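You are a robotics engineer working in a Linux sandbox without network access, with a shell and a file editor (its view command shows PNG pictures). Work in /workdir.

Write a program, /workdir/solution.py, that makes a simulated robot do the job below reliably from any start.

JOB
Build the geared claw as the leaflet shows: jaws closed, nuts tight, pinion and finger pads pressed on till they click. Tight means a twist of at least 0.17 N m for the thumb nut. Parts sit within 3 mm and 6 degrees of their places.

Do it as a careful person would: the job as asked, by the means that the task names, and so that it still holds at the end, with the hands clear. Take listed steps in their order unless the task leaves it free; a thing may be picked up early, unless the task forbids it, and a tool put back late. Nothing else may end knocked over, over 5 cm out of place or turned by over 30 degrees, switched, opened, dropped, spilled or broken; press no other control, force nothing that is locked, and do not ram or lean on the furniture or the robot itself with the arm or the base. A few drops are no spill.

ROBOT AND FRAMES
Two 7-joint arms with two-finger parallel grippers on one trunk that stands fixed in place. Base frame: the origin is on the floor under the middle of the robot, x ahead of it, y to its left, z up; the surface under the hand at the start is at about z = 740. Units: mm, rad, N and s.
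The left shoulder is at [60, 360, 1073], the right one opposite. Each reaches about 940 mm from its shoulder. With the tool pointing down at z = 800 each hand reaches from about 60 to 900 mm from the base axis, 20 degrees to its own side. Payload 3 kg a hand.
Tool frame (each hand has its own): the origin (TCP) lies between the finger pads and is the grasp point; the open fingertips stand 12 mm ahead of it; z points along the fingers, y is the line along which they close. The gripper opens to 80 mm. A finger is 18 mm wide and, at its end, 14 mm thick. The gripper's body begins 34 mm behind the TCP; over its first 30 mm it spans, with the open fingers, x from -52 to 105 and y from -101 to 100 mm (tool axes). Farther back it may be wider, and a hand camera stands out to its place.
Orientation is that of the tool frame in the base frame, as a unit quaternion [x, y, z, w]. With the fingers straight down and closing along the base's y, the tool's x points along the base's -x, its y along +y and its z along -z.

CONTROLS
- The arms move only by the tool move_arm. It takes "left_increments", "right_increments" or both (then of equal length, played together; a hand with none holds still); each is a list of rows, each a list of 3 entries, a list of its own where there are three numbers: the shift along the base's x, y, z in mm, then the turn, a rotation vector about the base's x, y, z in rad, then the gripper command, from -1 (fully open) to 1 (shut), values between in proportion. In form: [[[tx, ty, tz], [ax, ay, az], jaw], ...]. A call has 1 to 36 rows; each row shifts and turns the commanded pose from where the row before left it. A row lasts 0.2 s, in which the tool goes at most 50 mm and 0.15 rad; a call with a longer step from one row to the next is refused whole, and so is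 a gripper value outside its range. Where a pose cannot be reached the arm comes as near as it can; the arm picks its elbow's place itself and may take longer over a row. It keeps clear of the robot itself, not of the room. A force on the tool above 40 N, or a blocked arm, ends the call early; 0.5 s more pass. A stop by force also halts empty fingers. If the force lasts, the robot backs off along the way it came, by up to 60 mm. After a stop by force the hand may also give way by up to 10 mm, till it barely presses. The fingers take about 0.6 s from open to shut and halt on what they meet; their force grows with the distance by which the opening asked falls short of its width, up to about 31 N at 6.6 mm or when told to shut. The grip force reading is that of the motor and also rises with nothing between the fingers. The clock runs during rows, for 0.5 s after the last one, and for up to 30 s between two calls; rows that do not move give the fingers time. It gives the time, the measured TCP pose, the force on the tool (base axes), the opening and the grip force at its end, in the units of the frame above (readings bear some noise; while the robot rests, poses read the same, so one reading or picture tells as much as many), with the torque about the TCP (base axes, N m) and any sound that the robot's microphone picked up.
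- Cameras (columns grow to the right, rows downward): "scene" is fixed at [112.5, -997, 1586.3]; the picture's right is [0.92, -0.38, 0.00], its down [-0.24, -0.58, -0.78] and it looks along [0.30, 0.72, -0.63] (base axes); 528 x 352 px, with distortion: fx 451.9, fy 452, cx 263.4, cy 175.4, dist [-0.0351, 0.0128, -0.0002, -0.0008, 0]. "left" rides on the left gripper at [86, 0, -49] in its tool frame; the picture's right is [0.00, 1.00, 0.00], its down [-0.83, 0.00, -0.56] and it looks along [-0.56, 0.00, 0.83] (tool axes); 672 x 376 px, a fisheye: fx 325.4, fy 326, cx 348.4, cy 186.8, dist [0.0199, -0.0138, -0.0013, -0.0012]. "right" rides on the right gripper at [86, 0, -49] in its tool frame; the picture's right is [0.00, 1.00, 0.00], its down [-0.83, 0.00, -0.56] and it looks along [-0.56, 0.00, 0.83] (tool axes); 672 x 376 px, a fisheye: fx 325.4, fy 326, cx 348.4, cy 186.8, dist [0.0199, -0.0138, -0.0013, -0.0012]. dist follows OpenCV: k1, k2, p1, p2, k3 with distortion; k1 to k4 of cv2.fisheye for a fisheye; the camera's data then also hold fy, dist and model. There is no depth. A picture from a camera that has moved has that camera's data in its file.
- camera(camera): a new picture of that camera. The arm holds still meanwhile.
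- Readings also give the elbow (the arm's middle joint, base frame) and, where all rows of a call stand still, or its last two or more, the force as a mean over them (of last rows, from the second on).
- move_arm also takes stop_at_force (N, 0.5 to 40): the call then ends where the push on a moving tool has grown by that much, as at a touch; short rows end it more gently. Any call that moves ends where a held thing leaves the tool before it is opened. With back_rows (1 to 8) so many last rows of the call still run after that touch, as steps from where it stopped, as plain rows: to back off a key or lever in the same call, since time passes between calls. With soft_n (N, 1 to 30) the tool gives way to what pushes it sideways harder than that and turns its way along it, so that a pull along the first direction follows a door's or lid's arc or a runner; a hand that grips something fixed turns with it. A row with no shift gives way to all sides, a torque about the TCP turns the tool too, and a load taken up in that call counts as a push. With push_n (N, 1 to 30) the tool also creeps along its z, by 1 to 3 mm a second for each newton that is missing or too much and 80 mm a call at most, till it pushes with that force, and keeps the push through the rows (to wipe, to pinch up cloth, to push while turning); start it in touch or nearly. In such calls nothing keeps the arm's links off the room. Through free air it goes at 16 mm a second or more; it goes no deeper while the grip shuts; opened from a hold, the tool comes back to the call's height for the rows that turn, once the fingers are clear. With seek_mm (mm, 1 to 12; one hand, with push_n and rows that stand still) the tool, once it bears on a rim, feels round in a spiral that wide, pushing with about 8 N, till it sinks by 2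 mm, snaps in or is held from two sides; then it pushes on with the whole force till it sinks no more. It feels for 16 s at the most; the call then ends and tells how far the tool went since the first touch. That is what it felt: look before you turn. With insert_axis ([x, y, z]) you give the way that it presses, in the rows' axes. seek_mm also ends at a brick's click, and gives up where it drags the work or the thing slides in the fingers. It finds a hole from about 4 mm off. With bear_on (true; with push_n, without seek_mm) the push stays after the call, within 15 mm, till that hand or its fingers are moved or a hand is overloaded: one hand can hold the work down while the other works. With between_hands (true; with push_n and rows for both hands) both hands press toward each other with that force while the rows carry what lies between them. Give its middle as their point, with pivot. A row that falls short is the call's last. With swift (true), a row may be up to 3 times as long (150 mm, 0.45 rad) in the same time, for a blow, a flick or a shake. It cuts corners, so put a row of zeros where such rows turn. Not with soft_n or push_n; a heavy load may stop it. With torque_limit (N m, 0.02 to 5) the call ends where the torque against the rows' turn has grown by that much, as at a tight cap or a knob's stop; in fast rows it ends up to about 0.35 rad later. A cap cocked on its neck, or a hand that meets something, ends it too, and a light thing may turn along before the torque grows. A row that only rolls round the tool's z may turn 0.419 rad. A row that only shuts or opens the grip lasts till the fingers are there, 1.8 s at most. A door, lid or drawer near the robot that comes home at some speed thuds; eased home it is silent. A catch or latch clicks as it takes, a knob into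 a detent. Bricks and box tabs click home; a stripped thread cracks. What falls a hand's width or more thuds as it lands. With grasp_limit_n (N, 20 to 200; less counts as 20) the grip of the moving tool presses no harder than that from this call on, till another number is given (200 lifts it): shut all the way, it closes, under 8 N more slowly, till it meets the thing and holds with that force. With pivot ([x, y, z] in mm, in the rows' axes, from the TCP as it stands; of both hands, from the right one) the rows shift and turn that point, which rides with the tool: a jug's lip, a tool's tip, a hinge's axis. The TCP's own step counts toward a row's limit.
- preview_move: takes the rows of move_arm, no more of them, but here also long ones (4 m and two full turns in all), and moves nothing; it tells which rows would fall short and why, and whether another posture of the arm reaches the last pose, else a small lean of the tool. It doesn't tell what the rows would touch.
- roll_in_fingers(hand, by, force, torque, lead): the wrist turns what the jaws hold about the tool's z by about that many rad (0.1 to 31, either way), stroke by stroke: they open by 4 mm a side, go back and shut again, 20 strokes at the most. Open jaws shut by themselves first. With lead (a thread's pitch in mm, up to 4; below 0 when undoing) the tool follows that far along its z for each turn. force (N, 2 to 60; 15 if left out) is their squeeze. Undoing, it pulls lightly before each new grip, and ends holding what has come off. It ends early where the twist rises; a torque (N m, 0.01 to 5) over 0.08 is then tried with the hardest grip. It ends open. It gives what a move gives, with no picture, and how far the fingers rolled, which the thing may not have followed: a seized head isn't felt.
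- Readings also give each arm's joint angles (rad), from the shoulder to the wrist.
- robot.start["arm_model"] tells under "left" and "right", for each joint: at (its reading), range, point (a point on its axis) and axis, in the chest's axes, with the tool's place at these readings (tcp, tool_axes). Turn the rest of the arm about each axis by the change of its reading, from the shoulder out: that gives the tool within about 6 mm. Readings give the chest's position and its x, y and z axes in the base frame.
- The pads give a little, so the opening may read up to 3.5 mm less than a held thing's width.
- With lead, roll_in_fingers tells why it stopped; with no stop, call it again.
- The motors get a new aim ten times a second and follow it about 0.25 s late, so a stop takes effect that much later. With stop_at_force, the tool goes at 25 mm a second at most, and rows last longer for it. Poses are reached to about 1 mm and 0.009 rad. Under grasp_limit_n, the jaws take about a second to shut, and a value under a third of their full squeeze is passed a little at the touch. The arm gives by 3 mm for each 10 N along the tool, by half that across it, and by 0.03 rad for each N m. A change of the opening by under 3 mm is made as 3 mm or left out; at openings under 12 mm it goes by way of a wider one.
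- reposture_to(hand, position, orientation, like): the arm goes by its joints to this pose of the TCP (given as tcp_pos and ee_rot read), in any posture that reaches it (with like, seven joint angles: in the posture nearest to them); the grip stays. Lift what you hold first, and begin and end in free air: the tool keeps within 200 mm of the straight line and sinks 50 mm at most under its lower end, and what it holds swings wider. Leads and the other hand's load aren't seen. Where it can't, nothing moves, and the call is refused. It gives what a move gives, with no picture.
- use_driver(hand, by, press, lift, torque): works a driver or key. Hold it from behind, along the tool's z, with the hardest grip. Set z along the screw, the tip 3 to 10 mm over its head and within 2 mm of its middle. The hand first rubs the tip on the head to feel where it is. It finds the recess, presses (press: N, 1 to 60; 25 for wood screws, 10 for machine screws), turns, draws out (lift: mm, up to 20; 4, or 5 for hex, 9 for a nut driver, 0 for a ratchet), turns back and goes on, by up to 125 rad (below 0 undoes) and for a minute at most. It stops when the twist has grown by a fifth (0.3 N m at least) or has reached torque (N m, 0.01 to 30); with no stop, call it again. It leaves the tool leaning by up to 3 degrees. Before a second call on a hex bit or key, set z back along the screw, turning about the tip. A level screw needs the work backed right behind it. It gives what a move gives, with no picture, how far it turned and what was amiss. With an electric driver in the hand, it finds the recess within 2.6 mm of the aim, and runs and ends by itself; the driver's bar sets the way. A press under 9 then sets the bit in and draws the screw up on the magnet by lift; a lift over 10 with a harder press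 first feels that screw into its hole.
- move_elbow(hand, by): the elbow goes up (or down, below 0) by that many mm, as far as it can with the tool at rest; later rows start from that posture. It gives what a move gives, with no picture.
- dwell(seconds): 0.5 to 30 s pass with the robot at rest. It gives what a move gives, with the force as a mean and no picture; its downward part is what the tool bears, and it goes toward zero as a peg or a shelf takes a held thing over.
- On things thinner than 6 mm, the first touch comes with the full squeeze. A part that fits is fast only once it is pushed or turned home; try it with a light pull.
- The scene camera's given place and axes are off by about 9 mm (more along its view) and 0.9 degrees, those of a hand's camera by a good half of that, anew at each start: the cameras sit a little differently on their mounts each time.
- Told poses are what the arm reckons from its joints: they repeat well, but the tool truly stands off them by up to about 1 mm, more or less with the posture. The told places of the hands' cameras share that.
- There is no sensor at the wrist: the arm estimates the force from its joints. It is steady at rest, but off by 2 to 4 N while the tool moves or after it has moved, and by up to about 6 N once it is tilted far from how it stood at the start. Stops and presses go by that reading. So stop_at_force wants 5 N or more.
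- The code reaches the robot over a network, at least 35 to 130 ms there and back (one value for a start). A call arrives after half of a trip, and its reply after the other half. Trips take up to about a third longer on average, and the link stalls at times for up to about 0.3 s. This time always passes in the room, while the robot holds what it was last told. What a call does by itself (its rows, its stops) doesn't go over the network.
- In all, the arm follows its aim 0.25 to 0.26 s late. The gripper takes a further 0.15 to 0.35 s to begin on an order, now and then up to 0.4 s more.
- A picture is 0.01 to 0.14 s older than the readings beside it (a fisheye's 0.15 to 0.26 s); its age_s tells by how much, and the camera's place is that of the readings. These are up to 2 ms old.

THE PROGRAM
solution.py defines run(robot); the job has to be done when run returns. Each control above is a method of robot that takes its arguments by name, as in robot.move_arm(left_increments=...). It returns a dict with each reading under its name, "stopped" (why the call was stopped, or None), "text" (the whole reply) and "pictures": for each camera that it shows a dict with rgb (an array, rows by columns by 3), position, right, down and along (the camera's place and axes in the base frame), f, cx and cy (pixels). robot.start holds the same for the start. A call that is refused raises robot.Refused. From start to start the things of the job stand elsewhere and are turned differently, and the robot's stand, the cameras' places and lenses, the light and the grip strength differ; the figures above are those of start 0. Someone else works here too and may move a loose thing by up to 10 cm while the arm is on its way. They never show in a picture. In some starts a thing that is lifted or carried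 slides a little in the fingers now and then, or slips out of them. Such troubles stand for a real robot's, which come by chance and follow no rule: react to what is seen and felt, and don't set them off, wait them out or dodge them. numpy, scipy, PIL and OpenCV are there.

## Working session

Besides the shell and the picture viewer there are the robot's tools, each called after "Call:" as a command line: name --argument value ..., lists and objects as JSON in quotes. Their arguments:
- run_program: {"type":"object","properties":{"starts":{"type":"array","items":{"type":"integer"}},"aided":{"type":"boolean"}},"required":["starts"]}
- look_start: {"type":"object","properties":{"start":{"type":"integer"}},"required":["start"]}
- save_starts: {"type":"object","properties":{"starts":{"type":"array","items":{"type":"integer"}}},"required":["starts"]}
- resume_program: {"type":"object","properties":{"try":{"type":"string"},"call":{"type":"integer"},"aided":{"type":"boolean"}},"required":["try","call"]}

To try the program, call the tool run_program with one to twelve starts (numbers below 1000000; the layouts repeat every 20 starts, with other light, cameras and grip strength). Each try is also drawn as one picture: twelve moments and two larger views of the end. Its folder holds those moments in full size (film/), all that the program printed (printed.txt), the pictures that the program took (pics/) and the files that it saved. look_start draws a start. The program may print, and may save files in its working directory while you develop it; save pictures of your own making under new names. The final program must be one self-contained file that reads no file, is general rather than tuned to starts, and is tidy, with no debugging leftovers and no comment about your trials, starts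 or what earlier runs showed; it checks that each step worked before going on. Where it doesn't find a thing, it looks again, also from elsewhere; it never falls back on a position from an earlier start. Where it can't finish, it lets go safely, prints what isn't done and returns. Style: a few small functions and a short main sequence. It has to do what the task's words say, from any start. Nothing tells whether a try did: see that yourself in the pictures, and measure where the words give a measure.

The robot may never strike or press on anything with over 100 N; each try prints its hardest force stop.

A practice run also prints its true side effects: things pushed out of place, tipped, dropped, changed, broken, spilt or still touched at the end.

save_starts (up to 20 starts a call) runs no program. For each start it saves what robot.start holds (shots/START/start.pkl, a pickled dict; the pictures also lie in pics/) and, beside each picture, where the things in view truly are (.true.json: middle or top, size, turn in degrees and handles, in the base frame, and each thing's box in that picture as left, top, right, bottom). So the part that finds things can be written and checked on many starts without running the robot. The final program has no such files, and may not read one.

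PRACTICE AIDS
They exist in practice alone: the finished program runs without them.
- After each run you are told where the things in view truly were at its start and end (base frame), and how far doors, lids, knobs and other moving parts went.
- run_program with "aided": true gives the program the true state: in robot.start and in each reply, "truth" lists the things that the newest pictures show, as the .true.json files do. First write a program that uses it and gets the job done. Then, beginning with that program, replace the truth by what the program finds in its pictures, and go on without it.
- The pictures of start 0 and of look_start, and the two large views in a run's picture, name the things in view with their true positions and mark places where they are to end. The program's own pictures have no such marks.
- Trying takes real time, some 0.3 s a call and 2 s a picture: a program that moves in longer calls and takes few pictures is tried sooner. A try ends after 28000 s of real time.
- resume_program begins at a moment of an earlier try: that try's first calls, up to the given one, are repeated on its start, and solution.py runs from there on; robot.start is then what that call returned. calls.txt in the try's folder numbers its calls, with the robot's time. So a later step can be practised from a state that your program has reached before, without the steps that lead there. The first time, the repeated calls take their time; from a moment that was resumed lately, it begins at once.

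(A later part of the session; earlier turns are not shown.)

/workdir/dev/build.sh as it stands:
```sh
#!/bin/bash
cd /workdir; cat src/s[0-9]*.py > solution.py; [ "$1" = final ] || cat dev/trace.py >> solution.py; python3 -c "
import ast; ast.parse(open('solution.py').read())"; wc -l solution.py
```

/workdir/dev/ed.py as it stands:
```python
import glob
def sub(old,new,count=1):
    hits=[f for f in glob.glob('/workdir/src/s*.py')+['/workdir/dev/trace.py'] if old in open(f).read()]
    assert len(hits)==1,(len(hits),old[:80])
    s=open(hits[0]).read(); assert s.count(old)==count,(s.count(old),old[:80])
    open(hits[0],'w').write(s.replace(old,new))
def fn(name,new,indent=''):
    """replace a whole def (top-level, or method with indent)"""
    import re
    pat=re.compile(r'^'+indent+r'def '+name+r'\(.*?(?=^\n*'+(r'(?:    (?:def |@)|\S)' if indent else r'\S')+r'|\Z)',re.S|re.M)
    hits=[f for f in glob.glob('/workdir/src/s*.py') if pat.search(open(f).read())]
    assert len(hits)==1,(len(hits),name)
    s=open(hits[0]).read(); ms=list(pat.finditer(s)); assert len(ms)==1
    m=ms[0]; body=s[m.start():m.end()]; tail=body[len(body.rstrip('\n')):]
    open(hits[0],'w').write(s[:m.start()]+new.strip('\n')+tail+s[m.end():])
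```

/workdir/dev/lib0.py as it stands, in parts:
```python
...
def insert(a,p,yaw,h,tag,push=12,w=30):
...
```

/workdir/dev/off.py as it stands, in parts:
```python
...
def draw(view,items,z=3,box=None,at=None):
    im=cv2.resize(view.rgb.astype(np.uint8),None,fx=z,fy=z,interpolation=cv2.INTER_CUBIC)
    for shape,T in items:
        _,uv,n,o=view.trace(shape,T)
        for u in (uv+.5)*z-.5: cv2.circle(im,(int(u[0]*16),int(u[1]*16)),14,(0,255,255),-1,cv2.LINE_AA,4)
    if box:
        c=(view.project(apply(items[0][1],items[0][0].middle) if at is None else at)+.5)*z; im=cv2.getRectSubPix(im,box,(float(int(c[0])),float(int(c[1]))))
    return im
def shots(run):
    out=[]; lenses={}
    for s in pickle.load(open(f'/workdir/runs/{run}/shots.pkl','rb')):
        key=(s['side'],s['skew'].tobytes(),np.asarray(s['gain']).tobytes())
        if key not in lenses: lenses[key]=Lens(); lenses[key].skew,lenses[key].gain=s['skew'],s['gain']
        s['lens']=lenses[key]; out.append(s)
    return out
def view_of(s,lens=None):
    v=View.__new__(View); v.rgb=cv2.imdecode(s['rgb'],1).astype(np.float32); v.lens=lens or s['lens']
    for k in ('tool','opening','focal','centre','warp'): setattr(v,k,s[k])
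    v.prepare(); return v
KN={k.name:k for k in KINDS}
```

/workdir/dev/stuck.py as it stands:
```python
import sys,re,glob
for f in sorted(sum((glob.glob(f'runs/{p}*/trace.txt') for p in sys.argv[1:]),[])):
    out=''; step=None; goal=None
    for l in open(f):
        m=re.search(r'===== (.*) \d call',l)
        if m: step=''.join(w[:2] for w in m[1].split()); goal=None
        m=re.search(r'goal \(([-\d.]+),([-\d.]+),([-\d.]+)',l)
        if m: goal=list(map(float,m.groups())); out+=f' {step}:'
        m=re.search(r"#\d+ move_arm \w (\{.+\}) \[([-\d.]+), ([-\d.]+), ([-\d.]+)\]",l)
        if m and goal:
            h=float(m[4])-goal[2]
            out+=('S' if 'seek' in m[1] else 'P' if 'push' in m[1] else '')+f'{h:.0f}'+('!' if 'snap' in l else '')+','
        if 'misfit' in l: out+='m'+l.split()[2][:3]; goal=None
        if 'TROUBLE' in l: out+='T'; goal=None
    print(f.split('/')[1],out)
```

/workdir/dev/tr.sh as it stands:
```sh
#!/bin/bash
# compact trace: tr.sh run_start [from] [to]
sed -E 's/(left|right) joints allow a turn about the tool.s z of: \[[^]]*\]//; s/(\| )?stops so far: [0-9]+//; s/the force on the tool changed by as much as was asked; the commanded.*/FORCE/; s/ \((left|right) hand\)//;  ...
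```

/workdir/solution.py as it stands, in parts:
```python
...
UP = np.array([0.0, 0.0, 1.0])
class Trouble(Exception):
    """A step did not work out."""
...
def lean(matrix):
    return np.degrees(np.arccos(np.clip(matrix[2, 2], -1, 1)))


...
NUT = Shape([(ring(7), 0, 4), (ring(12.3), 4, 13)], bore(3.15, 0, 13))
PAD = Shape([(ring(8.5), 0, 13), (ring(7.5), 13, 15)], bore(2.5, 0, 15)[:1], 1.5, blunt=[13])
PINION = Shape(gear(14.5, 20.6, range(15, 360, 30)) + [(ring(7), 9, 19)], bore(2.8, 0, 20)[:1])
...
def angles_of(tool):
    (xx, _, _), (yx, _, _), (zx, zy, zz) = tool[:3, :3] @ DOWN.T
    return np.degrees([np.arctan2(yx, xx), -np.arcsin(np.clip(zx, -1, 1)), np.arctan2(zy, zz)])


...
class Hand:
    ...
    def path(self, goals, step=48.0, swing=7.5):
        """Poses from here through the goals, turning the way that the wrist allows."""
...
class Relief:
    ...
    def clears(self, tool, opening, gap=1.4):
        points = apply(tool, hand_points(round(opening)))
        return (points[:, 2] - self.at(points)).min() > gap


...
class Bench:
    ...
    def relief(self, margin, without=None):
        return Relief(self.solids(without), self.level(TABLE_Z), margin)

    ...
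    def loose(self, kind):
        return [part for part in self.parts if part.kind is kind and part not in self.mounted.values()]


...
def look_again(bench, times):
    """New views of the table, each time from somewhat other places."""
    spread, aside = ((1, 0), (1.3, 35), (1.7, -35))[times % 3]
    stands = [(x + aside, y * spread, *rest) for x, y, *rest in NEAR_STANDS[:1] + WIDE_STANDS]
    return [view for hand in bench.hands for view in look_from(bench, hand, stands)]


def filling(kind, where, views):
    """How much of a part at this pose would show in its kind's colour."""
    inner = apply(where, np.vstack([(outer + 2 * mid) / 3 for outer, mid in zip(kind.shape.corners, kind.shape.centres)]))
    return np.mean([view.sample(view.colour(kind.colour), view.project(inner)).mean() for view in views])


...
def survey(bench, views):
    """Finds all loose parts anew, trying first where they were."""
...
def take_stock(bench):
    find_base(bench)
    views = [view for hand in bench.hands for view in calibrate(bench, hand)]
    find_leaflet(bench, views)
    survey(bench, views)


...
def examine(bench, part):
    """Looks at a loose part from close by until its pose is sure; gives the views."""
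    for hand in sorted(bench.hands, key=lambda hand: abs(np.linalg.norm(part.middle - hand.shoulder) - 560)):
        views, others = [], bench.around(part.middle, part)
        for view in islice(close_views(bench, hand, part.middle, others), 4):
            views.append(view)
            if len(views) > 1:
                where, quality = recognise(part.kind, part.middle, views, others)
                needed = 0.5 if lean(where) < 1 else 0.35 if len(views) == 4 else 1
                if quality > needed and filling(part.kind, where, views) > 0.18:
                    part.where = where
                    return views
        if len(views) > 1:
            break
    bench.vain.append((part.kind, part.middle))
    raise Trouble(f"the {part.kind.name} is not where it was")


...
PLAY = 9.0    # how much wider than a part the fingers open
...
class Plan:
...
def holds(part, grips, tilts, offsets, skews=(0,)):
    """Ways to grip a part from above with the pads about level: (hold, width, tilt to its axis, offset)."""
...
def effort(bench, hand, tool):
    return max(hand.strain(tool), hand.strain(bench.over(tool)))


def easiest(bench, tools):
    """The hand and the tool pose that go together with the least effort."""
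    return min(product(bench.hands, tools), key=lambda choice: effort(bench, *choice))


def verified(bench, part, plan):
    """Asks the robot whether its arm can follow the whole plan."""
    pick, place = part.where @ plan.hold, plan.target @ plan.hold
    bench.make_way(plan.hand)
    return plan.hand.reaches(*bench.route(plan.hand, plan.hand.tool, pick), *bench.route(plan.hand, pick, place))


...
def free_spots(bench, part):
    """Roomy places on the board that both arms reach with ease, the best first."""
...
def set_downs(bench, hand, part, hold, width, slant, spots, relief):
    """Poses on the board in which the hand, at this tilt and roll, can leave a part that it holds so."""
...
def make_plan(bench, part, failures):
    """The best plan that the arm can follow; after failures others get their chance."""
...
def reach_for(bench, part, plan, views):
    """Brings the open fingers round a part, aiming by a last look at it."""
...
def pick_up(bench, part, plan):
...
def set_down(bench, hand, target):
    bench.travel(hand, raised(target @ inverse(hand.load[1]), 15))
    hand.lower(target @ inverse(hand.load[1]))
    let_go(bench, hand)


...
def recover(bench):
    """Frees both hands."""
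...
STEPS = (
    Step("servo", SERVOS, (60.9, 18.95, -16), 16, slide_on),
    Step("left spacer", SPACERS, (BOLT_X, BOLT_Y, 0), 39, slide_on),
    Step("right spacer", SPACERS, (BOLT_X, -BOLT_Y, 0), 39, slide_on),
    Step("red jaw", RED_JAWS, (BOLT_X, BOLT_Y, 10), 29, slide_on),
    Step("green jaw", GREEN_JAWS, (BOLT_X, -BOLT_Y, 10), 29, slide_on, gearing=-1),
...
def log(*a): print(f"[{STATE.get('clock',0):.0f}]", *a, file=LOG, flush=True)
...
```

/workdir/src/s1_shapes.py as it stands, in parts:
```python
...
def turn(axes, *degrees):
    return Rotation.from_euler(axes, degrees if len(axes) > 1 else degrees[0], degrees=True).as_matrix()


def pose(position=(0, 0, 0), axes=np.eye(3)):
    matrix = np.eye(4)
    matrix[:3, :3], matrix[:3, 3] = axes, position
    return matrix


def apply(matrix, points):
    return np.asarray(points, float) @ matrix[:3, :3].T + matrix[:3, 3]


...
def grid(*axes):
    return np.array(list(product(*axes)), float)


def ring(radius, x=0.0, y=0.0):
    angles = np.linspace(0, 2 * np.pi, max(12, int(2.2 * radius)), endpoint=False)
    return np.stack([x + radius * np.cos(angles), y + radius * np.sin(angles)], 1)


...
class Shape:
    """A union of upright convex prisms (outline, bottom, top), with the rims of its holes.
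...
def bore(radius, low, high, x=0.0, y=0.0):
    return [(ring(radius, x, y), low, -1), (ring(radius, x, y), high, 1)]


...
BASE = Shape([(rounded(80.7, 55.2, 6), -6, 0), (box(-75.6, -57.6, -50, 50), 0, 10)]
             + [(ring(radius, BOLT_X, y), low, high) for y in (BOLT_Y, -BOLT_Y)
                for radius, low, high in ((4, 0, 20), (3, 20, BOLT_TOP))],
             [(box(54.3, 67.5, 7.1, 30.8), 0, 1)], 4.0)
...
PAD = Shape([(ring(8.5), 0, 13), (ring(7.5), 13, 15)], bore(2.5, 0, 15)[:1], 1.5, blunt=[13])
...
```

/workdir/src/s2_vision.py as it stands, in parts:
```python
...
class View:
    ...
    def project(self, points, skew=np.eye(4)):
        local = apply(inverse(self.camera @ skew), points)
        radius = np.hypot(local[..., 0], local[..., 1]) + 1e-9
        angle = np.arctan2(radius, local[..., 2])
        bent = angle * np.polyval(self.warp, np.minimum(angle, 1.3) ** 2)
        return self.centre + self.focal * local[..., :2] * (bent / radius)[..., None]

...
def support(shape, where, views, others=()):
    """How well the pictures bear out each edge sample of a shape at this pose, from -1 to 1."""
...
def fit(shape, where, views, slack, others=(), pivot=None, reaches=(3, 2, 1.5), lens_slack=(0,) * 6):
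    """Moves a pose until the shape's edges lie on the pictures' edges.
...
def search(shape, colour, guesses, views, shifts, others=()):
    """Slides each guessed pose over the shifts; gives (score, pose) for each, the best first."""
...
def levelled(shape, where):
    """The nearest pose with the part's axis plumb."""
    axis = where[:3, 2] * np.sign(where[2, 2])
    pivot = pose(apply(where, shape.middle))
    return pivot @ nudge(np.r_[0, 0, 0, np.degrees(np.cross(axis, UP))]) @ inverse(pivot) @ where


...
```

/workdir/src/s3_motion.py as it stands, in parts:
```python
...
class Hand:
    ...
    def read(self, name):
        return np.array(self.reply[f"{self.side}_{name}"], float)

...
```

Call:
run_program --starts '[75,76,77,87,80,81,85,86]' --aided true

```text
start 75: the program ran to its end; ended at 1683 s after 507 calls; force stops 0; side effects: none; picture: runs/019_start75/film.png
truly, at the start (base frame, mm): micro servo middle [580.0, 9.0, 770.0], turned 131.0 degrees; bridge plate middle [355.0, -240.0, 765.0], turned -90.0 degrees; red jaw middle [496.0, 170.0, 771.0], turned -90.0 degrees; nylon spacer middle [318.0, 319.0, 745.0], turned 174.0 degrees; green jaw middle [496.0, -210.0, 771.0], turned -90.0 degrees; nylon spacer middle [295.0, -132.0, 759.0], turned 13.0 degrees; white pinion middle [540.0, -130.0, 764.0], turned -90.0 degrees; thumb nut middle [310.0, 51.0, 760.0], turned 35.0 degrees; finger pad middle [491.0, 76.0, 761.0], turned -79.0 degrees; thumb nut middle [300.0, -306.0, 760.0], turned -36.0 degrees; finger pad middle [390.0, 95.0, 761.0], turned 90.0 degrees; geared claw leaflet middle [738.0, -34.0, 873.0], turned -96.0 degrees; purple t-shirt middle [918.0, -350.0, 1085.0], its own corners (two of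 the hem, then the upper outer ends) [[969.0, -361.0, 1052.0], [963.0, -324.0, 1051.0], [891.0, -291.0, 1051.0], [924.0, -461.0, 1057.0]], the middle of its top edge [870.0, -363.0, 1051.0], 17% lying open; claw base middle [470.0, -20.0, 786.0], turned -90.0 degrees; orange t-shirt middle [912.0, 401.0, 1085.0], its own corners (two of the hem, then the upper outer ends) [[885.0, 443.0, 1051.0], [922.0, 404.0, 1051.0], [888.0, 292.0, 1051.0], [878.0, 370.0, 1051.0]], the middle of its top edge [897.0, 379.0, 1120.0], 16% lying open; claw project board middle [440.0, -20.0, 751.0], turned -90.0 degrees
truly, at the end (base frame, mm): bridge plate middle [488.0, -19.0, 801.0], turned -90.0 degrees; red jaw middle [455.0, 4.0, 798.0], turned -89.0 degrees; green jaw middle [455.0, -43.0, 798.0], turned -90.0 degrees; white pinion middle [531.0, 6.0, 798.0], turned 179.0 degrees; thumb nut middle [488.0, 5.0, 811.0], turned 32.0 degrees; finger pad middle [403.0, -29.0, 805.0], turned -106.0 degrees; thumb nut middle [489.0, -43.0, 811.0], turned -1.0 degrees; finger pad middle [403.0, -11.0, 805.0], turned 89.0 degrees
red jaw: it has slipped out of the fingers
green jaw: it has slipped out of the fingers
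bridge: it has slipped out of the fingers
pinion: the pinion has moved
The claw is built.

start 76: the program ran to its end; ended at 1359 s after 424 calls; force stops 0; side effects: none; picture: runs/019_start76/film.png
truly, at the start (base frame, mm): micro servo middle [640.0, 140.0, 770.0], turned -90.0 degrees; bridge plate middle [455.0, -190.0, 765.0], turned -90.0 degrees; red jaw middle [596.0, 220.0, 771.0], turned -90.0 degrees; nylon spacer middle [529.0, 300.0, 759.0], turned 53.0 degrees; green jaw middle [596.0, -160.0, 771.0], turned -90.0 degrees; nylon spacer middle [406.0, 321.0, 759.0], turned 118.0 degrees; white pinion middle [640.0, -80.0, 764.0], turned -90.0 degrees; thumb nut middle [390.0, -32.0, 760.0], turned -25.0 degrees; finger pad middle [588.0, 150.0, 761.0], turned -142.0 degrees; thumb nut middle [416.0, 88.0, 760.0], turned 74.0 degrees; finger pad middle [528.0, 158.0, 761.0], turned 6.0 degrees; claw base middle [570.0, 30.0, 786.0], turned -90.0 degrees; claw project board middle [540.0, 30.0, 751.0], turned -90.0 degrees
truly, at the end (base frame, mm): bridge plate middle [590.0, 30.0, 801.0], turned -90.0 degrees; red jaw middle [556.0, 54.0, 798.0], turned -90.0 degrees; green jaw middle [556.0, 6.0, 798.0], turned -90.0 degrees; white pinion middle [633.0, 54.0, 798.0], turned -149.0 degrees; thumb nut middle [590.0, 6.0, 811.0], turned -54.0 degrees; finger pad middle [504.0, 21.0, 805.0], turned -142.0 degrees; thumb nut middle [590.0, 54.0, 811.0], turned 45.0 degrees; finger pad middle [504.0, 39.0, 805.0], turned 6.0 degrees
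servo: it has slipped out of the fingers
green jaw: it has slipped out of the fingers
bridge: it has slipped out of the fingers
The claw is built.

start 77: the program ran to its end; ended at 1264 s after 379 calls; force stops 0; side effects: none; picture: runs/019_start77/film.png
truly, at the start (base frame, mm): micro servo middle [703.0, 119.0, 770.0], turned -13.0 degrees; bridge plate middle [555.0, -240.0, 765.0], turned -90.0 degrees; red jaw middle [696.0, 170.0, 771.0], turned -90.0 degrees; nylon spacer middle [612.0, 243.0, 759.0], turned 16.0 degrees; green jaw middle [696.0, -210.0, 771.0], turned -90.0 degrees; nylon spacer middle [482.0, 151.0, 759.0], turned -158.0 degrees; white pinion middle [740.0, -130.0, 764.0], turned -90.0 degrees; thumb nut middle [534.0, -148.0, 760.0], turned -25.0 degrees; finger pad middle [631.0, 114.0, 761.0], turned -85.0 degrees; thumb nut middle [457.0, -233.0, 746.0], turned 66.0 degrees; finger pad middle [778.0, 81.0, 761.0], turned 168.0 degrees; claw base middle [670.0, -20.0, 786.0], turned -90.0 degrees; claw project board middle [640.0, -20.0, 751.0], turned -90.0 degrees
truly, at the end (base frame, mm): bridge plate middle [690.0, -19.0, 801.0], turned -90.0 degrees; red jaw middle [657.0, 5.0, 798.0], turned -90.0 degrees; green jaw middle [657.0, -43.0, 798.0], turned -90.0 degrees; nylon spacer middle [690.0, -44.0, 783.0], turned -158.0 degrees; white pinion middle [733.0, 5.0, 798.0], turned -89.0 degrees; thumb nut middle [690.0, 5.0, 811.0], turned -50.0 degrees; finger pad middle [604.0, -10.0, 805.0], turned -85.0 degrees; thumb nut middle [690.0, -43.0, 811.0], turned 43.0 degrees; finger pad middle [605.0, -28.0, 805.0], turned 75.0 degrees
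servo: it has slipped out of the fingers
red jaw: it has slipped out of the fingers
The claw is built.

start 87: the program ran to its end; ended at 1658 s after 522 calls; force stops 0; side effects: none; picture: runs/019_start87/film.png
truly, at the start (base frame, mm): micro servo middle [584.0, 46.0, 770.0], turned -26.0 degrees; bridge plate middle [355.0, -290.0, 765.0], turned -90.0 degrees; red jaw middle [496.0, 120.0, 771.0], turned -90.0 degrees; nylon spacer middle [315.0, 101.0, 759.0], turned -82.0 degrees; green jaw middle [496.0, -260.0, 771.0], turned -90.0 degrees; nylon spacer middle [290.0, -59.0, 759.0], turned -28.0 degrees; white pinion middle [540.0, -180.0, 764.0], turned -90.0 degrees; thumb nut middle [347.0, -183.0, 760.0], turned 68.0 degrees; finger pad middle [576.0, -34.0, 761.0], turned -107.0 degrees; thumb nut middle [330.0, 59.0, 760.0], turned -140.0 degrees; finger pad middle [427.0, 28.0, 761.0], turned -162.0 degrees; geared claw leaflet middle [774.0, -44.0, 873.0], turned -83.0 degrees; claw base middle [470.0, -70.0, 786.0], turned -90.0 degrees; claw project board middle [440.0, -70.0, 751.0], turned -90.0 degrees
truly, at the end (base frame, mm): micro servo middle [532.0, -50.0, 778.0], turned -90.0 degrees; bridge plate middle [489.0, -70.0, 801.0], turned -89.0 degrees; red jaw middle [456.0, -46.0, 798.0], turned -89.0 degrees; green jaw middle [456.0, -94.0, 798.0], turned -89.0 degrees; white pinion middle [532.0, -45.0, 798.0], turned -151.0 degrees; thumb nut middle [490.0, -94.0, 811.0], turned 74.0 degrees; finger pad middle [404.0, -81.0, 805.0], turned -168.0 degrees; thumb nut middle [489.0, -46.0, 811.0], turned -163.0 degrees; finger pad middle [404.0, -62.0, 805.0], turned -161.0 degrees
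servo: it has slipped out of the fingers
left spacer: it has slipped out of the fingers
green jaw: it has slipped out of the fingers
bridge: it has slipped out of the fingers
green finger pad: it has slipped out of the fingers
The claw is built.

start 80: the program ran to its end; ended at 1731 s after 513 calls; force stops 0; side effects: none; picture: runs/019_start80/film.png
truly, at the start (base frame, mm): micro servo middle [508.0, 9.0, 770.0], turned 103.0 degrees; bridge plate middle [355.0, -340.0, 765.0], turned -90.0 degrees; red jaw middle [496.0, 70.0, 771.0], turned -90.0 degrees; nylon spacer middle [305.0, 36.0, 759.0], turned -141.0 degrees; green jaw middle [496.0, -310.0, 771.0], turned -90.0 degrees; nylon spacer middle [354.0, 170.0, 759.0], turned -56.0 degrees; white pinion middle [540.0, -230.0, 764.0], turned -90.0 degrees; thumb nut middle [264.0, -208.0, 746.0], turned 109.0 degrees; finger pad middle [429.0, 17.0, 761.0], turned -142.0 degrees; thumb nut middle [311.0, -100.0, 760.0], turned 11.0 degrees; finger pad middle [390.0, -5.0, 761.0], turned 90.0 degrees; orange t-shirt middle [912.0, 301.0, 1085.0], its own corners (two of the hem, then the upper outer ends) [[885.0, 343.0, 1051.0], [922.0, 304.0, 1051.0], [888.0, 192.0, 1051.0], [878.0, 270.0, 1051.0]], the middle of its top edge [897.0, 279.0, 1120.0], 16% lying open; geared claw leaflet middle [775.0, -108.0, 873.0], turned -73.0 degrees; claw base middle [470.0, -120.0, 786.0], turned -90.0 degrees; purple t-shirt middle [918.0, -450.0, 1085.0], its own corners (two of the hem, then the upper outer ends) [[969.0, -461.0, 1052.0], [963.0, -424.0, 1051.0], [891.0, -391.0, 1051.0], [924.0, -561.0, 1057.0]], the middle of its top edge [870.0, -463.0, 1051.0], 17% lying open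; claw project board middle [440.0, -120.0, 751.0], turned -90.0 degrees
truly, at the end (base frame, mm): micro servo middle [530.0, -101.0, 778.0], turned -89.0 degrees; bridge plate middle [488.0, -120.0, 801.0], turned -90.0 degrees; red jaw middle [454.0, -96.0, 798.0], turned -90.0 degrees; green jaw middle [454.0, -143.0, 798.0], turned -91.0 degrees; white pinion middle [530.0, -96.0, 798.0], turned -153.0 degrees; thumb nut middle [488.0, -144.0, 811.0], turned 118.0 degrees; finger pad middle [402.0, -127.0, 805.0], turned -112.0 degrees; thumb nut middle [488.0, -96.0, 811.0], turned 18.0 degrees; finger pad middle [402.0, -111.0, 805.0], turned 120.0 degrees
servo: it has slipped out of the fingers
left spacer: the spacer has moved
red jaw: it has slipped out of the fingers
bridge: it has slipped out of the fingers
green finger pad: it has slipped out of the fingers
The claw is built.

start 81: the program ran to its end; ended at 1274 s after 389 calls; force stops 0; side effects: none; picture: runs/019_start81/film.png
truly, at the start (base frame, mm): micro servo middle [675.0, 138.0, 770.0], turned -19.0 degrees; bridge plate middle [455.0, -190.0, 765.0], turned -90.0 degrees; red jaw middle [596.0, 220.0, 771.0], turned -90.0 degrees; nylon spacer middle [512.0, 256.0, 759.0], turned 175.0 degrees; green jaw middle [596.0, -160.0, 771.0], turned -90.0 degrees; nylon spacer middle [381.0, -23.0, 759.0], turned 0.0 degrees; white pinion middle [444.0, 62.0, 764.0], turned 36.0 degrees; thumb nut middle [690.0, -155.0, 760.0], turned -144.0 degrees; finger pad middle [545.0, 166.0, 761.0], turned 108.0 degrees; thumb nut middle [698.0, -107.0, 760.0], turned 29.0 degrees; finger pad middle [499.0, 134.0, 761.0], turned -2.0 degrees; claw base middle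 [570.0, 30.0, 786.0], turned -90.0 degrees; claw project board middle [540.0, 30.0, 751.0], turned -90.0 degrees; geared claw leaflet middle [869.0, 63.0, 873.0], turned -87.0 degrees
truly, at the end (base frame, mm): bridge plate middle [590.0, 30.0, 801.0], turned -90.0 degrees; red jaw middle [556.0, 54.0, 798.0], turned -89.0 degrees; green jaw middle [556.0, 6.0, 798.0], turned -89.0 degrees; white pinion middle [632.0, 54.0, 798.0], turned 91.0 degrees; thumb nut middle [590.0, 6.0, 811.0], turned -139.0 degrees; finger pad middle [504.0, 20.0, 805.0], turned 77.0 degrees; thumb nut middle [590.0, 54.0, 811.0], turned -5.0 degrees; finger pad middle [504.0, 38.0, 805.0], turned 30.0 degrees
servo: it has slipped out of the fingers
green jaw: it has slipped out of the fingers
The claw is built.

start 85: the program ran to its end; ended at 1559 s after 437 calls; force stops 0; side effects: none; picture: runs/019_start85/film.png
truly, at the start (base frame, mm): micro servo middle [740.0, 90.0, 770.0], turned -90.0 degrees; bridge plate middle [555.0, -240.0, 765.0], turned -90.0 degrees; red jaw middle [696.0, 170.0, 771.0], turned -90.0 degrees; nylon spacer middle [457.0, 19.0, 745.0], turned -56.0 degrees; green jaw middle [696.0, -210.0, 771.0], turned -90.0 degrees; nylon spacer middle [457.0, -46.0, 745.0], turned -96.0 degrees; white pinion middle [699.0, -121.0, 764.0], turned 128.0 degrees; thumb nut middle [482.0, -107.0, 760.0], turned -48.0 degrees; finger pad middle [777.0, -6.0, 761.0], turned 80.0 degrees; thumb nut middle [502.0, -163.0, 760.0], turned 68.0 degrees; finger pad middle [703.0, 95.0, 761.0], turned 71.0 degrees; claw base middle [670.0, -20.0, 786.0], turned -90.0 degrees; claw project board middle [640.0, -20.0, 751.0], turned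 -90.0 degrees
truly, at the end (base frame, mm): bridge plate middle [688.0, -20.0, 801.0], turned -90.0 degrees; red jaw middle [654.0, 4.0, 798.0], turned -90.0 degrees; green jaw middle [654.0, -43.0, 798.0], turned -91.0 degrees; nylon spacer middle [688.0, -44.0, 783.0], turned -98.0 degrees; white pinion middle [731.0, 4.0, 798.0], turned -116.0 degrees; thumb nut middle [688.0, 4.0, 811.0], turned -68.0 degrees; finger pad middle [602.0, -28.0, 805.0], turned 38.0 degrees; thumb nut middle [688.0, -44.0, 811.0], turned 48.0 degrees; finger pad middle [602.0, -11.0, 805.0], turned 73.0 degrees
servo: it has slipped out of the fingers
pinion: it has slipped out of the fingers
The claw is built.

start 86: the program ran to its end; ended at 1468 s after 436 calls; force stops 0; side effects: none; picture: runs/019_start86/film.png
truly, at the start (base frame, mm): micro servo middle [580.0, -164.0, 770.0], turned 73.0 degrees; bridge plate middle [355.0, -340.0, 765.0], turned -90.0 degrees; red jaw middle [496.0, 70.0, 771.0], turned -90.0 degrees; nylon spacer middle [576.0, 130.0, 759.0], turned -168.0 degrees; green jaw middle [496.0, -310.0, 771.0], turned -90.0 degrees; nylon spacer middle [405.0, 165.0, 759.0], turned 0.0 degrees; white pinion middle [334.0, -183.0, 764.0], turned 153.0 degrees; thumb nut middle [268.0, -66.0, 746.0], turned 159.0 degrees; finger pad middle [444.0, -15.0, 761.0], turned -5.0 degrees; thumb nut middle [425.0, -246.0, 760.0], turned -103.0 degrees; finger pad middle [536.0, -5.0, 761.0], turned -73.0 degrees; claw base middle [470.0, -120.0, 786.0], turned -90.0 degrees; claw project board middle [440.0, -120.0, 751.0], turned -90.0 degrees; geared claw leaflet middle [762.0, -167.0, 873.0], turned -92.0 degrees
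truly, at the end (base frame, mm): bridge plate middle [490.0, -121.0, 801.0], turned -90.0 degrees; red jaw middle [456.0, -97.0, 798.0], turned -89.0 degrees; green jaw middle [456.0, -144.0, 798.0], turned -90.0 degrees; white pinion middle [532.0, -97.0, 798.0], turned 90.0 degrees; thumb nut middle [489.0, -145.0, 811.0], turned 163.0 degrees; finger pad middle [404.0, -112.0, 805.0], turned -4.0 degrees; thumb nut middle [489.0, -97.0, 811.0], turned -68.0 degrees; finger pad middle [403.0, -130.0, 805.0], turned -71.0 degrees
servo: it has slipped out of the fingers
green jaw: it has slipped out of the fingers
The claw is built.
```

```bash
cd /workdir; python3 dev/stuck.py 019 | cut -c1-260; grep -c "heard: pop" runs/019*/trace.txt | tr '\n' ' '; echo; grep -h "seats=False" runs/019*/trace.txt | cut -c1-170; for r in runs/019*; do grep "follow_claw" $r/trace.txt | tail -1 | cut -c1-200; tail -1 $r/trace.txt; done; grep -h "examine" runs/01[89]*/trace.txt | sed 's/.*fill\([0-9.]*\).*/\1/' | sort -n | head -5
```

```text
019_start75  se:15,15,S-1,m1.1 lesp:21,21,S1,m0.6 risp:21,21,S1,m0.4T reja:1,1,m0.5T grja:10,9,8,S0,m0.6T br:0,m0.8 lethnu: lethnu:-0,m0.4 rithnu: rithnu:-1,m0.8T pi:2,2,P2,P0!,m1.0 refipa:8,0,P-1!,m1.9 grfipa:9,1,P-0!,m1.4
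019_start76 T se:15,15,S-1,m1.2 lesp:0,m0.6 risp:21,1,m0.9 reja:10,10,S-0,m0.5T grja:11,10,S-0,m0.6T br:0,m0.7 lethnu: lethnu:-1,m0.3 rithnu: rithnu:-1,m0.7 pi:2,P2,P0!,m0.5 refipa:9,0,P-1!,m1.4 grfipa:1,P0,P-1!,m1.0
019_start77 T se:16,-0,m0.5 lesp:21,1,m0.4 risp:20,0,m0.7T reja:10,1,m0.6 grja:11,10,S-0,m0.5 br:0,m0.3 lethnu: lethnu:-0,m0.4 rithnu: rithnu:-1,m0.5 pi:1,P1,P-0!,m0.9 refipa:1,P-0!,m1.5 grfipa:9,1,P-0!,m1.0
019_start80 T se:-0,m1.3T lesp:1,m0.8 risp:21,21,S1,m0.6T reja:10,9,S-1,m0.6 grja:10,6,5,S-0,m0.5Tm0.5m0.5 lethnu: lethnu:-1,m0.4 rithnu: rithnu:-1,m0.5 pi:8,7,P7,S2!,m0.9 refipa:9,9,P9,S-1!,m0.9T grfipa:8,1,P-1!,m1.5
019_start81 T se:-0,m1.0 lesp:-0,m0.9 risp:1,m0.4 reja:10,9,S-0,m0.5T grja:10,10,S1,m0.9 br:1,m0.5 lethnu: lethnu:-0,m0.7 rithnu: rithnu:-0,m0.8 pi:2,P1,P0!,m0.9 refipa:10,10,P-0!,m1.4 grfipa:2,1,P-0!,m1.3
019_start85 T se:16,16,S0,m0.8 lesp:0,m0.6 risp:1,m0.9 reja:10,10,S1,m0.8 grja:11,10,S1,m0.6 br:0,m0.4 lethnu: lethnu:-1,m0.2 rithnu: rithnu:5,-0,m0.2T pi:8,5,2,P1,P0!,m1.8 refipa:8,8,P8,S-1!,m1.0 grfipa:9,9,P9,S-1!,m0.8
019_start86 T se:15,15,S-1,m1.0 lesp:1,m0.6 risp:0,m0.7 reja:11,1,m0.8T grja:10,10,S-0,m0.4 br:0,m0.6 lethnu: lethnu:-1,m0.4 rithnu: rithnu:-1,m0.8 pi:1,P1,P-0!,m1.1 refipa:8,8,P-2!,m1.0 grfipa:0,P-1!,m1.3
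019_start87 T se:0,m0.5T lesp:1,m0.6 risp:0,m1.3 reja:1,m0.7T grja:1,1,m0.5T br:0,m0.5 lethnu: lethnu:-1,m0.6 rithnu: rithnu:-1,m0.6 pi:2,P2,P1,P0!,m1.2 refipa:9,1,P-0!,m2.1T grfipa:8,1,P1,P-1!,m1.0
runs/019_start75/trace.txt:0 runs/019_start76/trace.txt:0 runs/019_start77/trace.txt:0 runs/019_start80/trace.txt:0 runs/019_start81/trace.txt:0 runs/019_start85/trace.txt:0 runs/019_start86/trace.txt:0 runs/019_start87/trace.txt:0 
[779] make_plan right seats=False pick(466.8,-60.1,811.7|[90.  0. -0.]) e0.22 place(348.1,216.5,766.7|[60. -0.  0.]) e0.40 grip[-4.  0. 10.] lean>0 cpu1
[132] make_plan left seats=False pick(507.8,10.0,780.5|[-77.  -0.   0.]) e0.08 place(369.9,80.7,780.8|[-160.    0.    0.]) e0.59 grip[0. 0. 4.] lean>0 cpu4
[258] make_plan right seats=False pick(507.8,9.7,775.6|[12. -0. -0.]) e0.50 place(369.9,80.7,775.8|[100.  -0.   0.]) e0.08 grip[-0.  0. -1.] lean>0 cpu2
[1226] make_plan left seats=False pick(738.2,4.8,815.2|[178.  -6.   0.]) e0.95 place(510.7,78.4,777.5|[-80.  10.   0.]) e0.02 grip[-0. -0.  8.] lean>0 cpu27
[1425] make_plan right seats=False pick(775.8,-6.5,770.7|[165.   5.  -0.]) e0.99 place(510.1,0.5,771.6|[120.   5.  -0.]) e0.25 grip[ 0.  0. 10.] lean>0 cpu8
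[134] make_plan right seats=False pick(579.8,-164.4,773.8|[163.  -0.   0.]) e0.67 place(350.8,19.7,774.6|[60. -0.  0.]) e0.34 grip[-0.  0. -3.] lean>0 cpu2
[250] make_plan right seats=False pick(579.6,-164.9,775.9|[-17.  -0.  -0.]) e0.57 place(350.8,19.7,776.6|[60. -0.  0.]) e0.34 grip[-0.  0. -1.] lean>0 cpu2
[1327] make_plan right seats=False pick(535.9,-5.5,768.2|[120.   0.   0.]) e0.26 place(370.8,19.7,770.6|[60. -0. -0.]) e0.28 grip[-0.  0.  8.] lean>180 cpu11
[1676] follow_claw (470.4,-19.1,778.2|y0.1,l0.0) ser(60.7,19.5,-16.0|y0.1,l0.0) red(18.6,23.7,10.0|y0.3,l0.0) gre(18.6,-24.1,10.0|y0.3,l0.0) cpu2
[1683] cpu 345.601603203 maxrss 269
[1352] follow_claw (571.3,29.6,778.0|y-0.0,l0.0) ser(61.0,19.1,-16.0|y-2.1,l0.1) red(18.6,23.9,10.0|y-0.4,l0.0) gre(18.9,-23.9,10.0|y0.1,l0.0) cpu3
[1359] cpu 351.322841198 maxrss 255
[1256] follow_claw (671.5,-19.1,778.1|y0.2,l0.0) ser(60.8,19.4,-16.0|y0.5,l0.2) red(19.0,24.0,10.0|y-0.4,l0.0) gre(18.9,-24.3,10.0|y-0.2,l0.0) cpu3
[1264] cpu 301.06230277 maxrss 273
[1724] follow_claw (469.5,-119.4,777.9|y0.2,l0.0) ser(60.3,19.0,-16.0|y-1.0,l0.3) red(18.6,23.8,10.0|y-0.6,l0.0) gre(18.5,-24.3,10.0|y-1.0,l0.0) cpu3
[1731] cpu 391.715675381 maxrss 271
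[1267] follow_claw (570.5,29.2,777.7|y0.2,l0.0) ser(60.6,18.9,-16.0|y0.3,l0.0) red(18.7,24.4,10.0|y0.5,l0.0) gre(18.8,-23.8,10.0|y0.7,l0.0) cpu3
[1274] cpu 284.128246301 maxrss 266
[1552] follow_claw (669.4,-20.2,777.8|y-0.1,l0.0) ser(61.1,19.2,-16.0|y-0.4,l0.9) red(18.5,24.0,10.0|y-0.1,l0.0) gre(18.5,-23.7,10.0|y-0.3,l0.0) cpu3
[1559] cpu 384.783838415 maxrss 263
[1460] follow_claw (470.9,-121.4,777.8|y0.2,l0.0) ser(61.1,19.3,-16.0|y0.3,l0.3) red(19.8,24.2,10.0|y0.3,l0.0) gre(19.0,-23.3,10.0|y0.5,l0.0) cpu3
[1468] cpu 313.368013561 maxrss 258
[1649] follow_claw (471.1,-69.3,778.2|y0.5,l0.0) ser(60.6,19.3,-16.0|y1.8,l0.7) red(18.8,24.3,10.0|y0.8,l0.0) gre(18.7,-24.2,10.0|y0.7,l0.0) cpu3
[1658] cpu 321.681745932 maxrss 275
0.19
0.20
0.24
0.26
0.27
```

View /workdir/runs/019_start80/film.png

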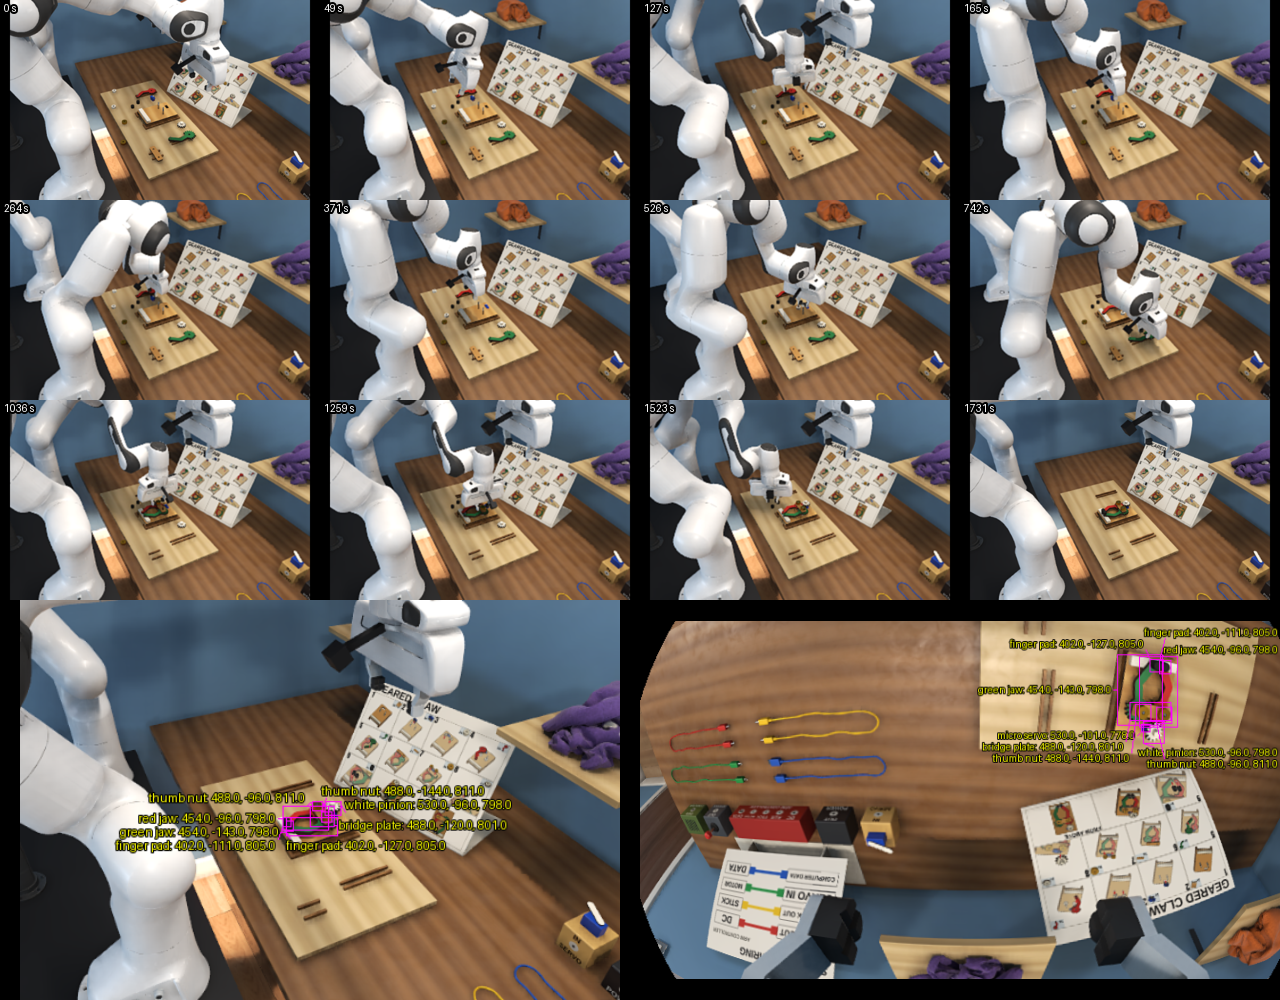

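```bash
cd /workdir; grep "examine.*fill0.[12]" runs/01[89]*/trace.txt | cut -c1-140; W=190 dev/tr.sh 019_start86 1170 1440 | grep -v "#\|follow_claw"; python3 - <<'EOF'
exec(open('/workdir/dev/off.py').read())
S=shots('019_start86'); E=[s for s in S if s['tag']=='examine' and s['step']=='green finger pad']
ims=[]
for s in E:
    t=[t for t in s['truth'] if 'pad' in t['name'] and t['centre'][2]<790]; print(s['clock'],[(x['centre'],x['tilt']) for x in t])
    ims.append(draw(view_of(s),[],4,(240,240),at=np.array(t[0]['centre'])))
cv2.imwrite('/tmp/a.png',np.hstack(ims)[...,::-1])
EOF
```

```text
runs/018_start61/trace.txt:[132] examine 2 views (675.1,137.8,753.1|y70.8,l0.0) q0.66 fill0.29 cpu1
runs/018_start65/trace.txt:[128] examine 2 views (740.0,89.7,753.7|y0.4,l0.0) q0.55 fill0.24 cpu2
runs/019_start77/trace.txt:[128] examine 2 views (702.9,119.6,753.9|y77.5,l0.0) q0.64 fill0.28 cpu2
runs/019_start77/trace.txt:[236] examine 2 views (702.6,120.1,753.9|y79.3,l0.0) q0.67 fill0.27 cpu2
runs/019_start81/trace.txt:[131] examine 2 views (674.3,137.3,753.8|y71.3,l0.0) q0.66 fill0.27 cpu2
runs/019_start81/trace.txt:[238] examine 2 views (674.3,136.9,753.3|y71.3,l0.0) q0.68 fill0.29 cpu2
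runs/019_start86/trace.txt:[134] examine 2 views (579.8,-164.4,753.8|y162.9,l0.0) q0.65 fill0.28 cpu2
runs/019_start86/trace.txt:[250] examine 2 views (579.6,-164.9,753.9|y163.0,l0.0) q0.63 fill0.26 cpu2
runs/019_start86/trace.txt:[282] examine 2 views (350.9,19.7,754.0|y-120.2,l0.0) q0.54 fill0.29 cpu5
runs/019_start87/trace.txt:[139] examine 2 views (584.0,46.1,754.8|y63.6,l0.0) q0.73 fill0.19 cpu3
runs/019_start87/trace.txt:[246] examine 2 views (584.0,46.8,754.3|y62.4,l0.0) q0.69 fill0.20 cpu2
[1173] examine 2 views (333.9,-183.3,754.0|y2.7,l0.0) q0.63 fill0.72
[1186] make_plan left seats=True pick(333.9,-183.3,776.0|[-87. -0. 0.]) e0.24 place(531.1,-95.4,810.4|[-150. 0. 0.]) e0.42 grip[0. 0. 7.] lean>0
[1197] reach_for refit [ 0.88 -0.28 0.18]
[1201] pick_up w12.7 held[ 0.47 0. 22.29]
[1205] check_load d[ 0.25 -0.19 -0.3 ] rot[-0. -0.08 -0.26] m0.58
[1210] goal (530.5,-95.4,810.7|[-151. 0. -0.]) at (530.8,-95.4,824.9|[-151. 0. -0.])
[1231] misfit 1.17
[1231] ===== red finger pad 0 call 352
[1249] examine 2 views (443.7,-15.3,753.7|y0.0,l0.0) q0.74 fill0.96
[1255] make_plan left seats=True pick(443.7,-15.3,768.2|[-90. -0. 0.]) e0.10 place(403.4,-111.7,812.6|[-90. -0. 0.]) e0.12 grip[-0. 0. 7.5] lean>0
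[1265] reach_for refit [ 0.66 -0.76 0.04]
[1269] pick_up w14.0 held[ 0.42 0. 15.19]
[1272] check_load d[-0.64 -0.13 -0.48] rot[-0. 0.02 0. ] m0.56
[1276] goal (403.8,-111.2,813.1|[-90. -0. -0.]) at (403.8,-111.0,826.4|[-89. -0. 0.])
[1296] misfit 1.04
[1296] ===== green finger pad 0 call 378
[1327] examine 4 views (535.9,-5.5,767.2|y0.0,l180.0) q0.73 fill1.00
[1327] make_plan right seats=False pick(535.9,-5.5,768.2|[120. 0. 0.]) e0.26 place(370.8,19.7,770.6|[60. -0. -0.]) e0.28 grip[-0. 0. 8.] lean>180 cpu11
[1348] reach_for refit [ 0.14 -0.1 0.27]
[1352] pick_up w13.8 held[-0.22 0. 0.62]
[1376] examine 2 views (371.4,20.5,754.7|y-0.0,l0.0) q0.78 fill1.00
[1376] make_plan left seats=True pick(371.4,20.5,768.7|[-150. 0. -0.]) e0.41 place(404.0,-130.2,812.5|[-90. -0. 0.]) e0.18 grip[0. 0. 7.] lean>0
[1390] reach_for refit [-0.04 0.09 -0.07]
[1394] pick_up w13.8 held[ 0.41 0. 13.06]
[1398] check_load d[-1.4 -0.08 -0.12] rot[ 0. 0.42 -0. ] m0.63
[1401] goal (403.8,-129.0,811.6|[-90. -0. 0.]) at (403.3,-128.9,825.2|[-90. -0. 0.])
[1420] misfit 1.39
1311.1 [([536.0, -5.0, 761.0], 0)]
1315.7 [([536.0, -5.0, 761.0], 0)]
1320.1 [([536.0, -5.0, 761.0], 0)]
1326.7 [([536.0, -5.0, 761.0], 0)]
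1371.0 [([371.0, 21.0, 761.0], 0)]
1376.1 [([371.0, 21.0, 761.0], 0)]
```

View /tmp/a.png

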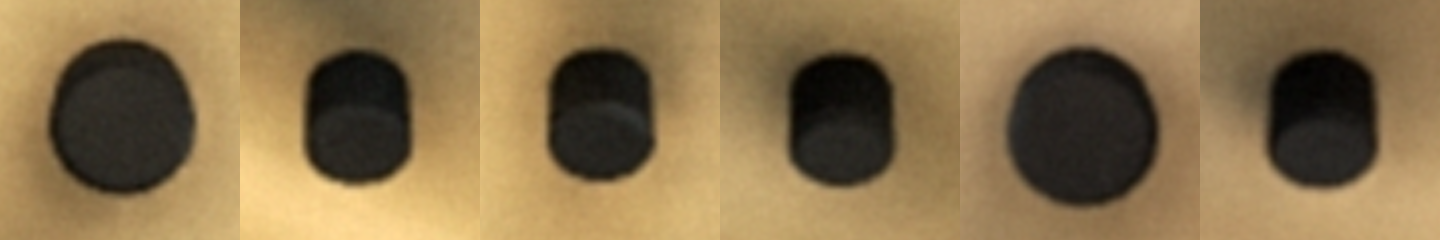

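```bash
cd /workdir; cat > dev/reco.py <<'EOF'
exec(open('/workdir/dev/off.py').read())
from itertools import groupby
NAMES={'finger pad':'finger pad','thumb nut':'thumb nut','spacer':'nylon spacer','pinion':'white pinion','servo':'micro servo','bridge':'bridge plate','red jaw':'red jaw','green jaw':'green jaw'}
def groups(kindname,pats):
    for f in sorted(sum((glob.glob(f'/workdir/runs/{p}*/shots.pkl') for p in pats),[])):
        run=f.split('/')[-2]; A=shots(run)
        for (tag,step),g in groupby(A,lambda s:(s['tag'],s['step'])):
            g=list(g)
            if tag!='examine' or not step.endswith(kindname) or len(g)<2 or not g[0]['truth']: continue
            mine=[apply(w,KN[kindname].shape.middle) for n,w in g[0]['parts'] if n==kindname]
            v=view_of(g[0]); mid=min(mine,key=lambda m:np.linalg.norm(v.project(m)-v.centre))
            t=[t for t in g[0]['truth'] if t['name']==NAMES[kindname] and np.linalg.norm(mid-t['centre'])<12]
            if not t: continue
            others=[(BASE,g[0]['base'])]+[(KN[n].shape,w) for n,w in g[0]['parts'] if 1<np.linalg.norm(apply(w,KN[n].shape.middle)-mid)<120]
            yield run,g,mid,t[0],others
EOF
cat > /tmp/t.py <<'EOF'
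exec(open('/workdir/dev/reco.py').read())
NEW=Shape([(ring(8.5), 0, 13), (ring(7.5), 13, 15)], bore(2.5, 0, 15)[:1]*5, 1.5, blunt=[13])
def sc(shape,mid,V,others,ang):
    best=[]
    g=[pose(mid-turn('y',ang)@shape.middle,turn('y',ang))]; s=np.linspace(-12,12,21)
    w=search(shape,'black',g,V,grid(s,s,np.arange(-12,13,2)),others)[0][1]
    w=fit(shape,w,V,(3,3,3,12,12,12),others); w=fit(shape,levelled(shape,w),V,(2,2,2,0,0,5),others)
    x=support(shape,w,V,others); return (x-.3).sum(), x.sum()/(len(x)+5)
n=0
for run,g,mid,t,others in groups('finger pad',sys.argv[1:]):
    V=[view_of(s) for s in g[:2]]; a=sc(PAD,mid,V,others,0); b=sc(PAD,mid,V,others,180); c=sc(NEW,mid,V,others,180); n+=1
    if t['tilt']>5 or b[0]>a[0]-8 or a[1]<.68: print(run,int(g[0]['clock']),t['tilt'],len(g),f'up {a[0]:.0f}/{a[1]:.2f} down {b[0]:.0f}/{b[1]:.2f} down5 {c[0]:.0f}/{c[1]:.2f}')
print(n)
EOF
(python3 /tmp/t.py 017 015 > /tmp/p1.txt 2>&1 & python3 /tmp/t.py 018 019 > /tmp/p2.txt 2>&1; wait); cat /tmp/p1.txt /tmp/p2.txt
```

```text
19
018_start60 1497 0 4 up 81/0.70 down 77/0.72 down5 47/0.47
018_start60 1604 0 2 up 68/0.64 down 72/0.68 down5 43/0.45
018_start73 1519 0 2 up 91/0.78 down 85/0.74 down5 58/0.49
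018_start73 1576 0 2 up 61/0.63 down 51/0.63 down5 22/0.38
019_start80 1500 0 2 up 82/0.70 down 79/0.73 down5 50/0.48
019_start85 1460 0 2 up 87/0.73 down 81/0.75 down5 53/0.49
019_start86 1371 0 2 up 43/0.53 down 36/0.51 down5 16/0.35
40
```

```bash
cd /workdir; cat > /tmp/e.py <<'EOF'
import sys; sys.path.insert(0,'/workdir/dev')
from ed import *
sub("PAD = Shape([(ring(8.5), 0, 13), (ring(7.5), 13, 15)], bore(2.5, 0, 15)[:1], 1.5, blunt=[13])",
"""PAD = Shape([(ring(8.5), 0, 13), (ring(7.5), 13, 15)], spacing=1.5, blunt=[13],
            holes=5 * bore(2.5, 0, 15)[:1])    # only its hole tells its faces apart, so that counts fivefold""")
sub("filling(part.kind, where, views) > 0.18","filling(part.kind, where, views) > 0.1")
EOF
python3 /tmp/e.py
cat > dev/tip.py <<'EOF'

# ======== development: practise righting ========
def truth_near(p):
    t = min((t for t in STATE['truth'] if t['size'][0] < 130), key=lambda t: np.linalg.norm(p.middle - t['centre'])); return t['name'], t['centre'], t['tilt']
def tip(b, part, by):
    views = examine(b, part); near, wide = b.relief(2, part), b.relief(5, part); spots = list(islice(free_spots(b, part), 8))
    H = list(holds(part, part.kind.grips[:1], range(-180, 180, 5), grid((0, 4, -4), (6, 8, 10))))
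    for hold, width, tilt, _ in sorted(H, key=lambda h: abs(angles_of(part.where @ h[0])[1] - 52)):
        pick = part.where @ hold; first = angles_of(pick)[1]; hand, _ = easiest(b, [pick])
        if not (40 < first < 59 and near.clears(pick, width + PLAY) and effort(b, hand, pick) < 1): continue
        for target in islice(set_downs(b, hand, part, hold, width, [first - by], [s + l * UP for s in spots for l in (0, 3)], wide), 1):
            plan = Plan(hand, hold, width, target, False)
            if lean(target) > lean(part.where) + 40 and verified(b, part, plan):
                reach_for(b, part, plan, views); pick_up(b, part, plan); set_down(b, hand, target); log('TIPPED', part.kind.name, lean(target)); return
    log('cannot tip')
def build(b):
    take_stock(b)
    for step, i, times in ((STEPS[9], 0, 2), (STEPS[9], 1, 1), (STEPS[8], 0, 1), (STEPS[0], 0, 1)):
        STATE['step'] = step.name; log('=====', step.name); part = b.loose(step.kind)[i]; part.seat = b.base @ pose([0, 0, 30])
        for _ in range(times):
            try: tip(b, part, 92)
            except Trouble: recover(b); break
    STATE['step'] = None; b.parts = []; survey(b, look_again(b, 0))
    for step, i in ((STEPS[9], 0), (STEPS[9], 1), (STEPS[8], 0), (STEPS[0], 0)):
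        STATE['step'] = step.name; log('===== righting', step.name)
        for n in range(6):
            try:
                if len(b.loose(step.kind)) <= i: raise Trouble('not found')
                part = sorted(b.loose(step.kind), key=lambda p: -lean(p.where))[0]; part.seat = b.base @ pose([0, 0, 30])
                views = examine(b, part); log('TRUTH', truth_near(part))
                if lean(part.where) < 1: break
                plan = make_plan(b, part, n // 3)
                if plan.seats: break
                reach_for(b, part, plan, views); pick_up(b, part, plan); set_down(b, plan.hand, plan.target)
            except Trouble: recover(b); survey(b, look_again(b, n))
EOF
dev/build.sh; cat dev/tip.py >> solution.py
```

```text
1630 solution.py
```

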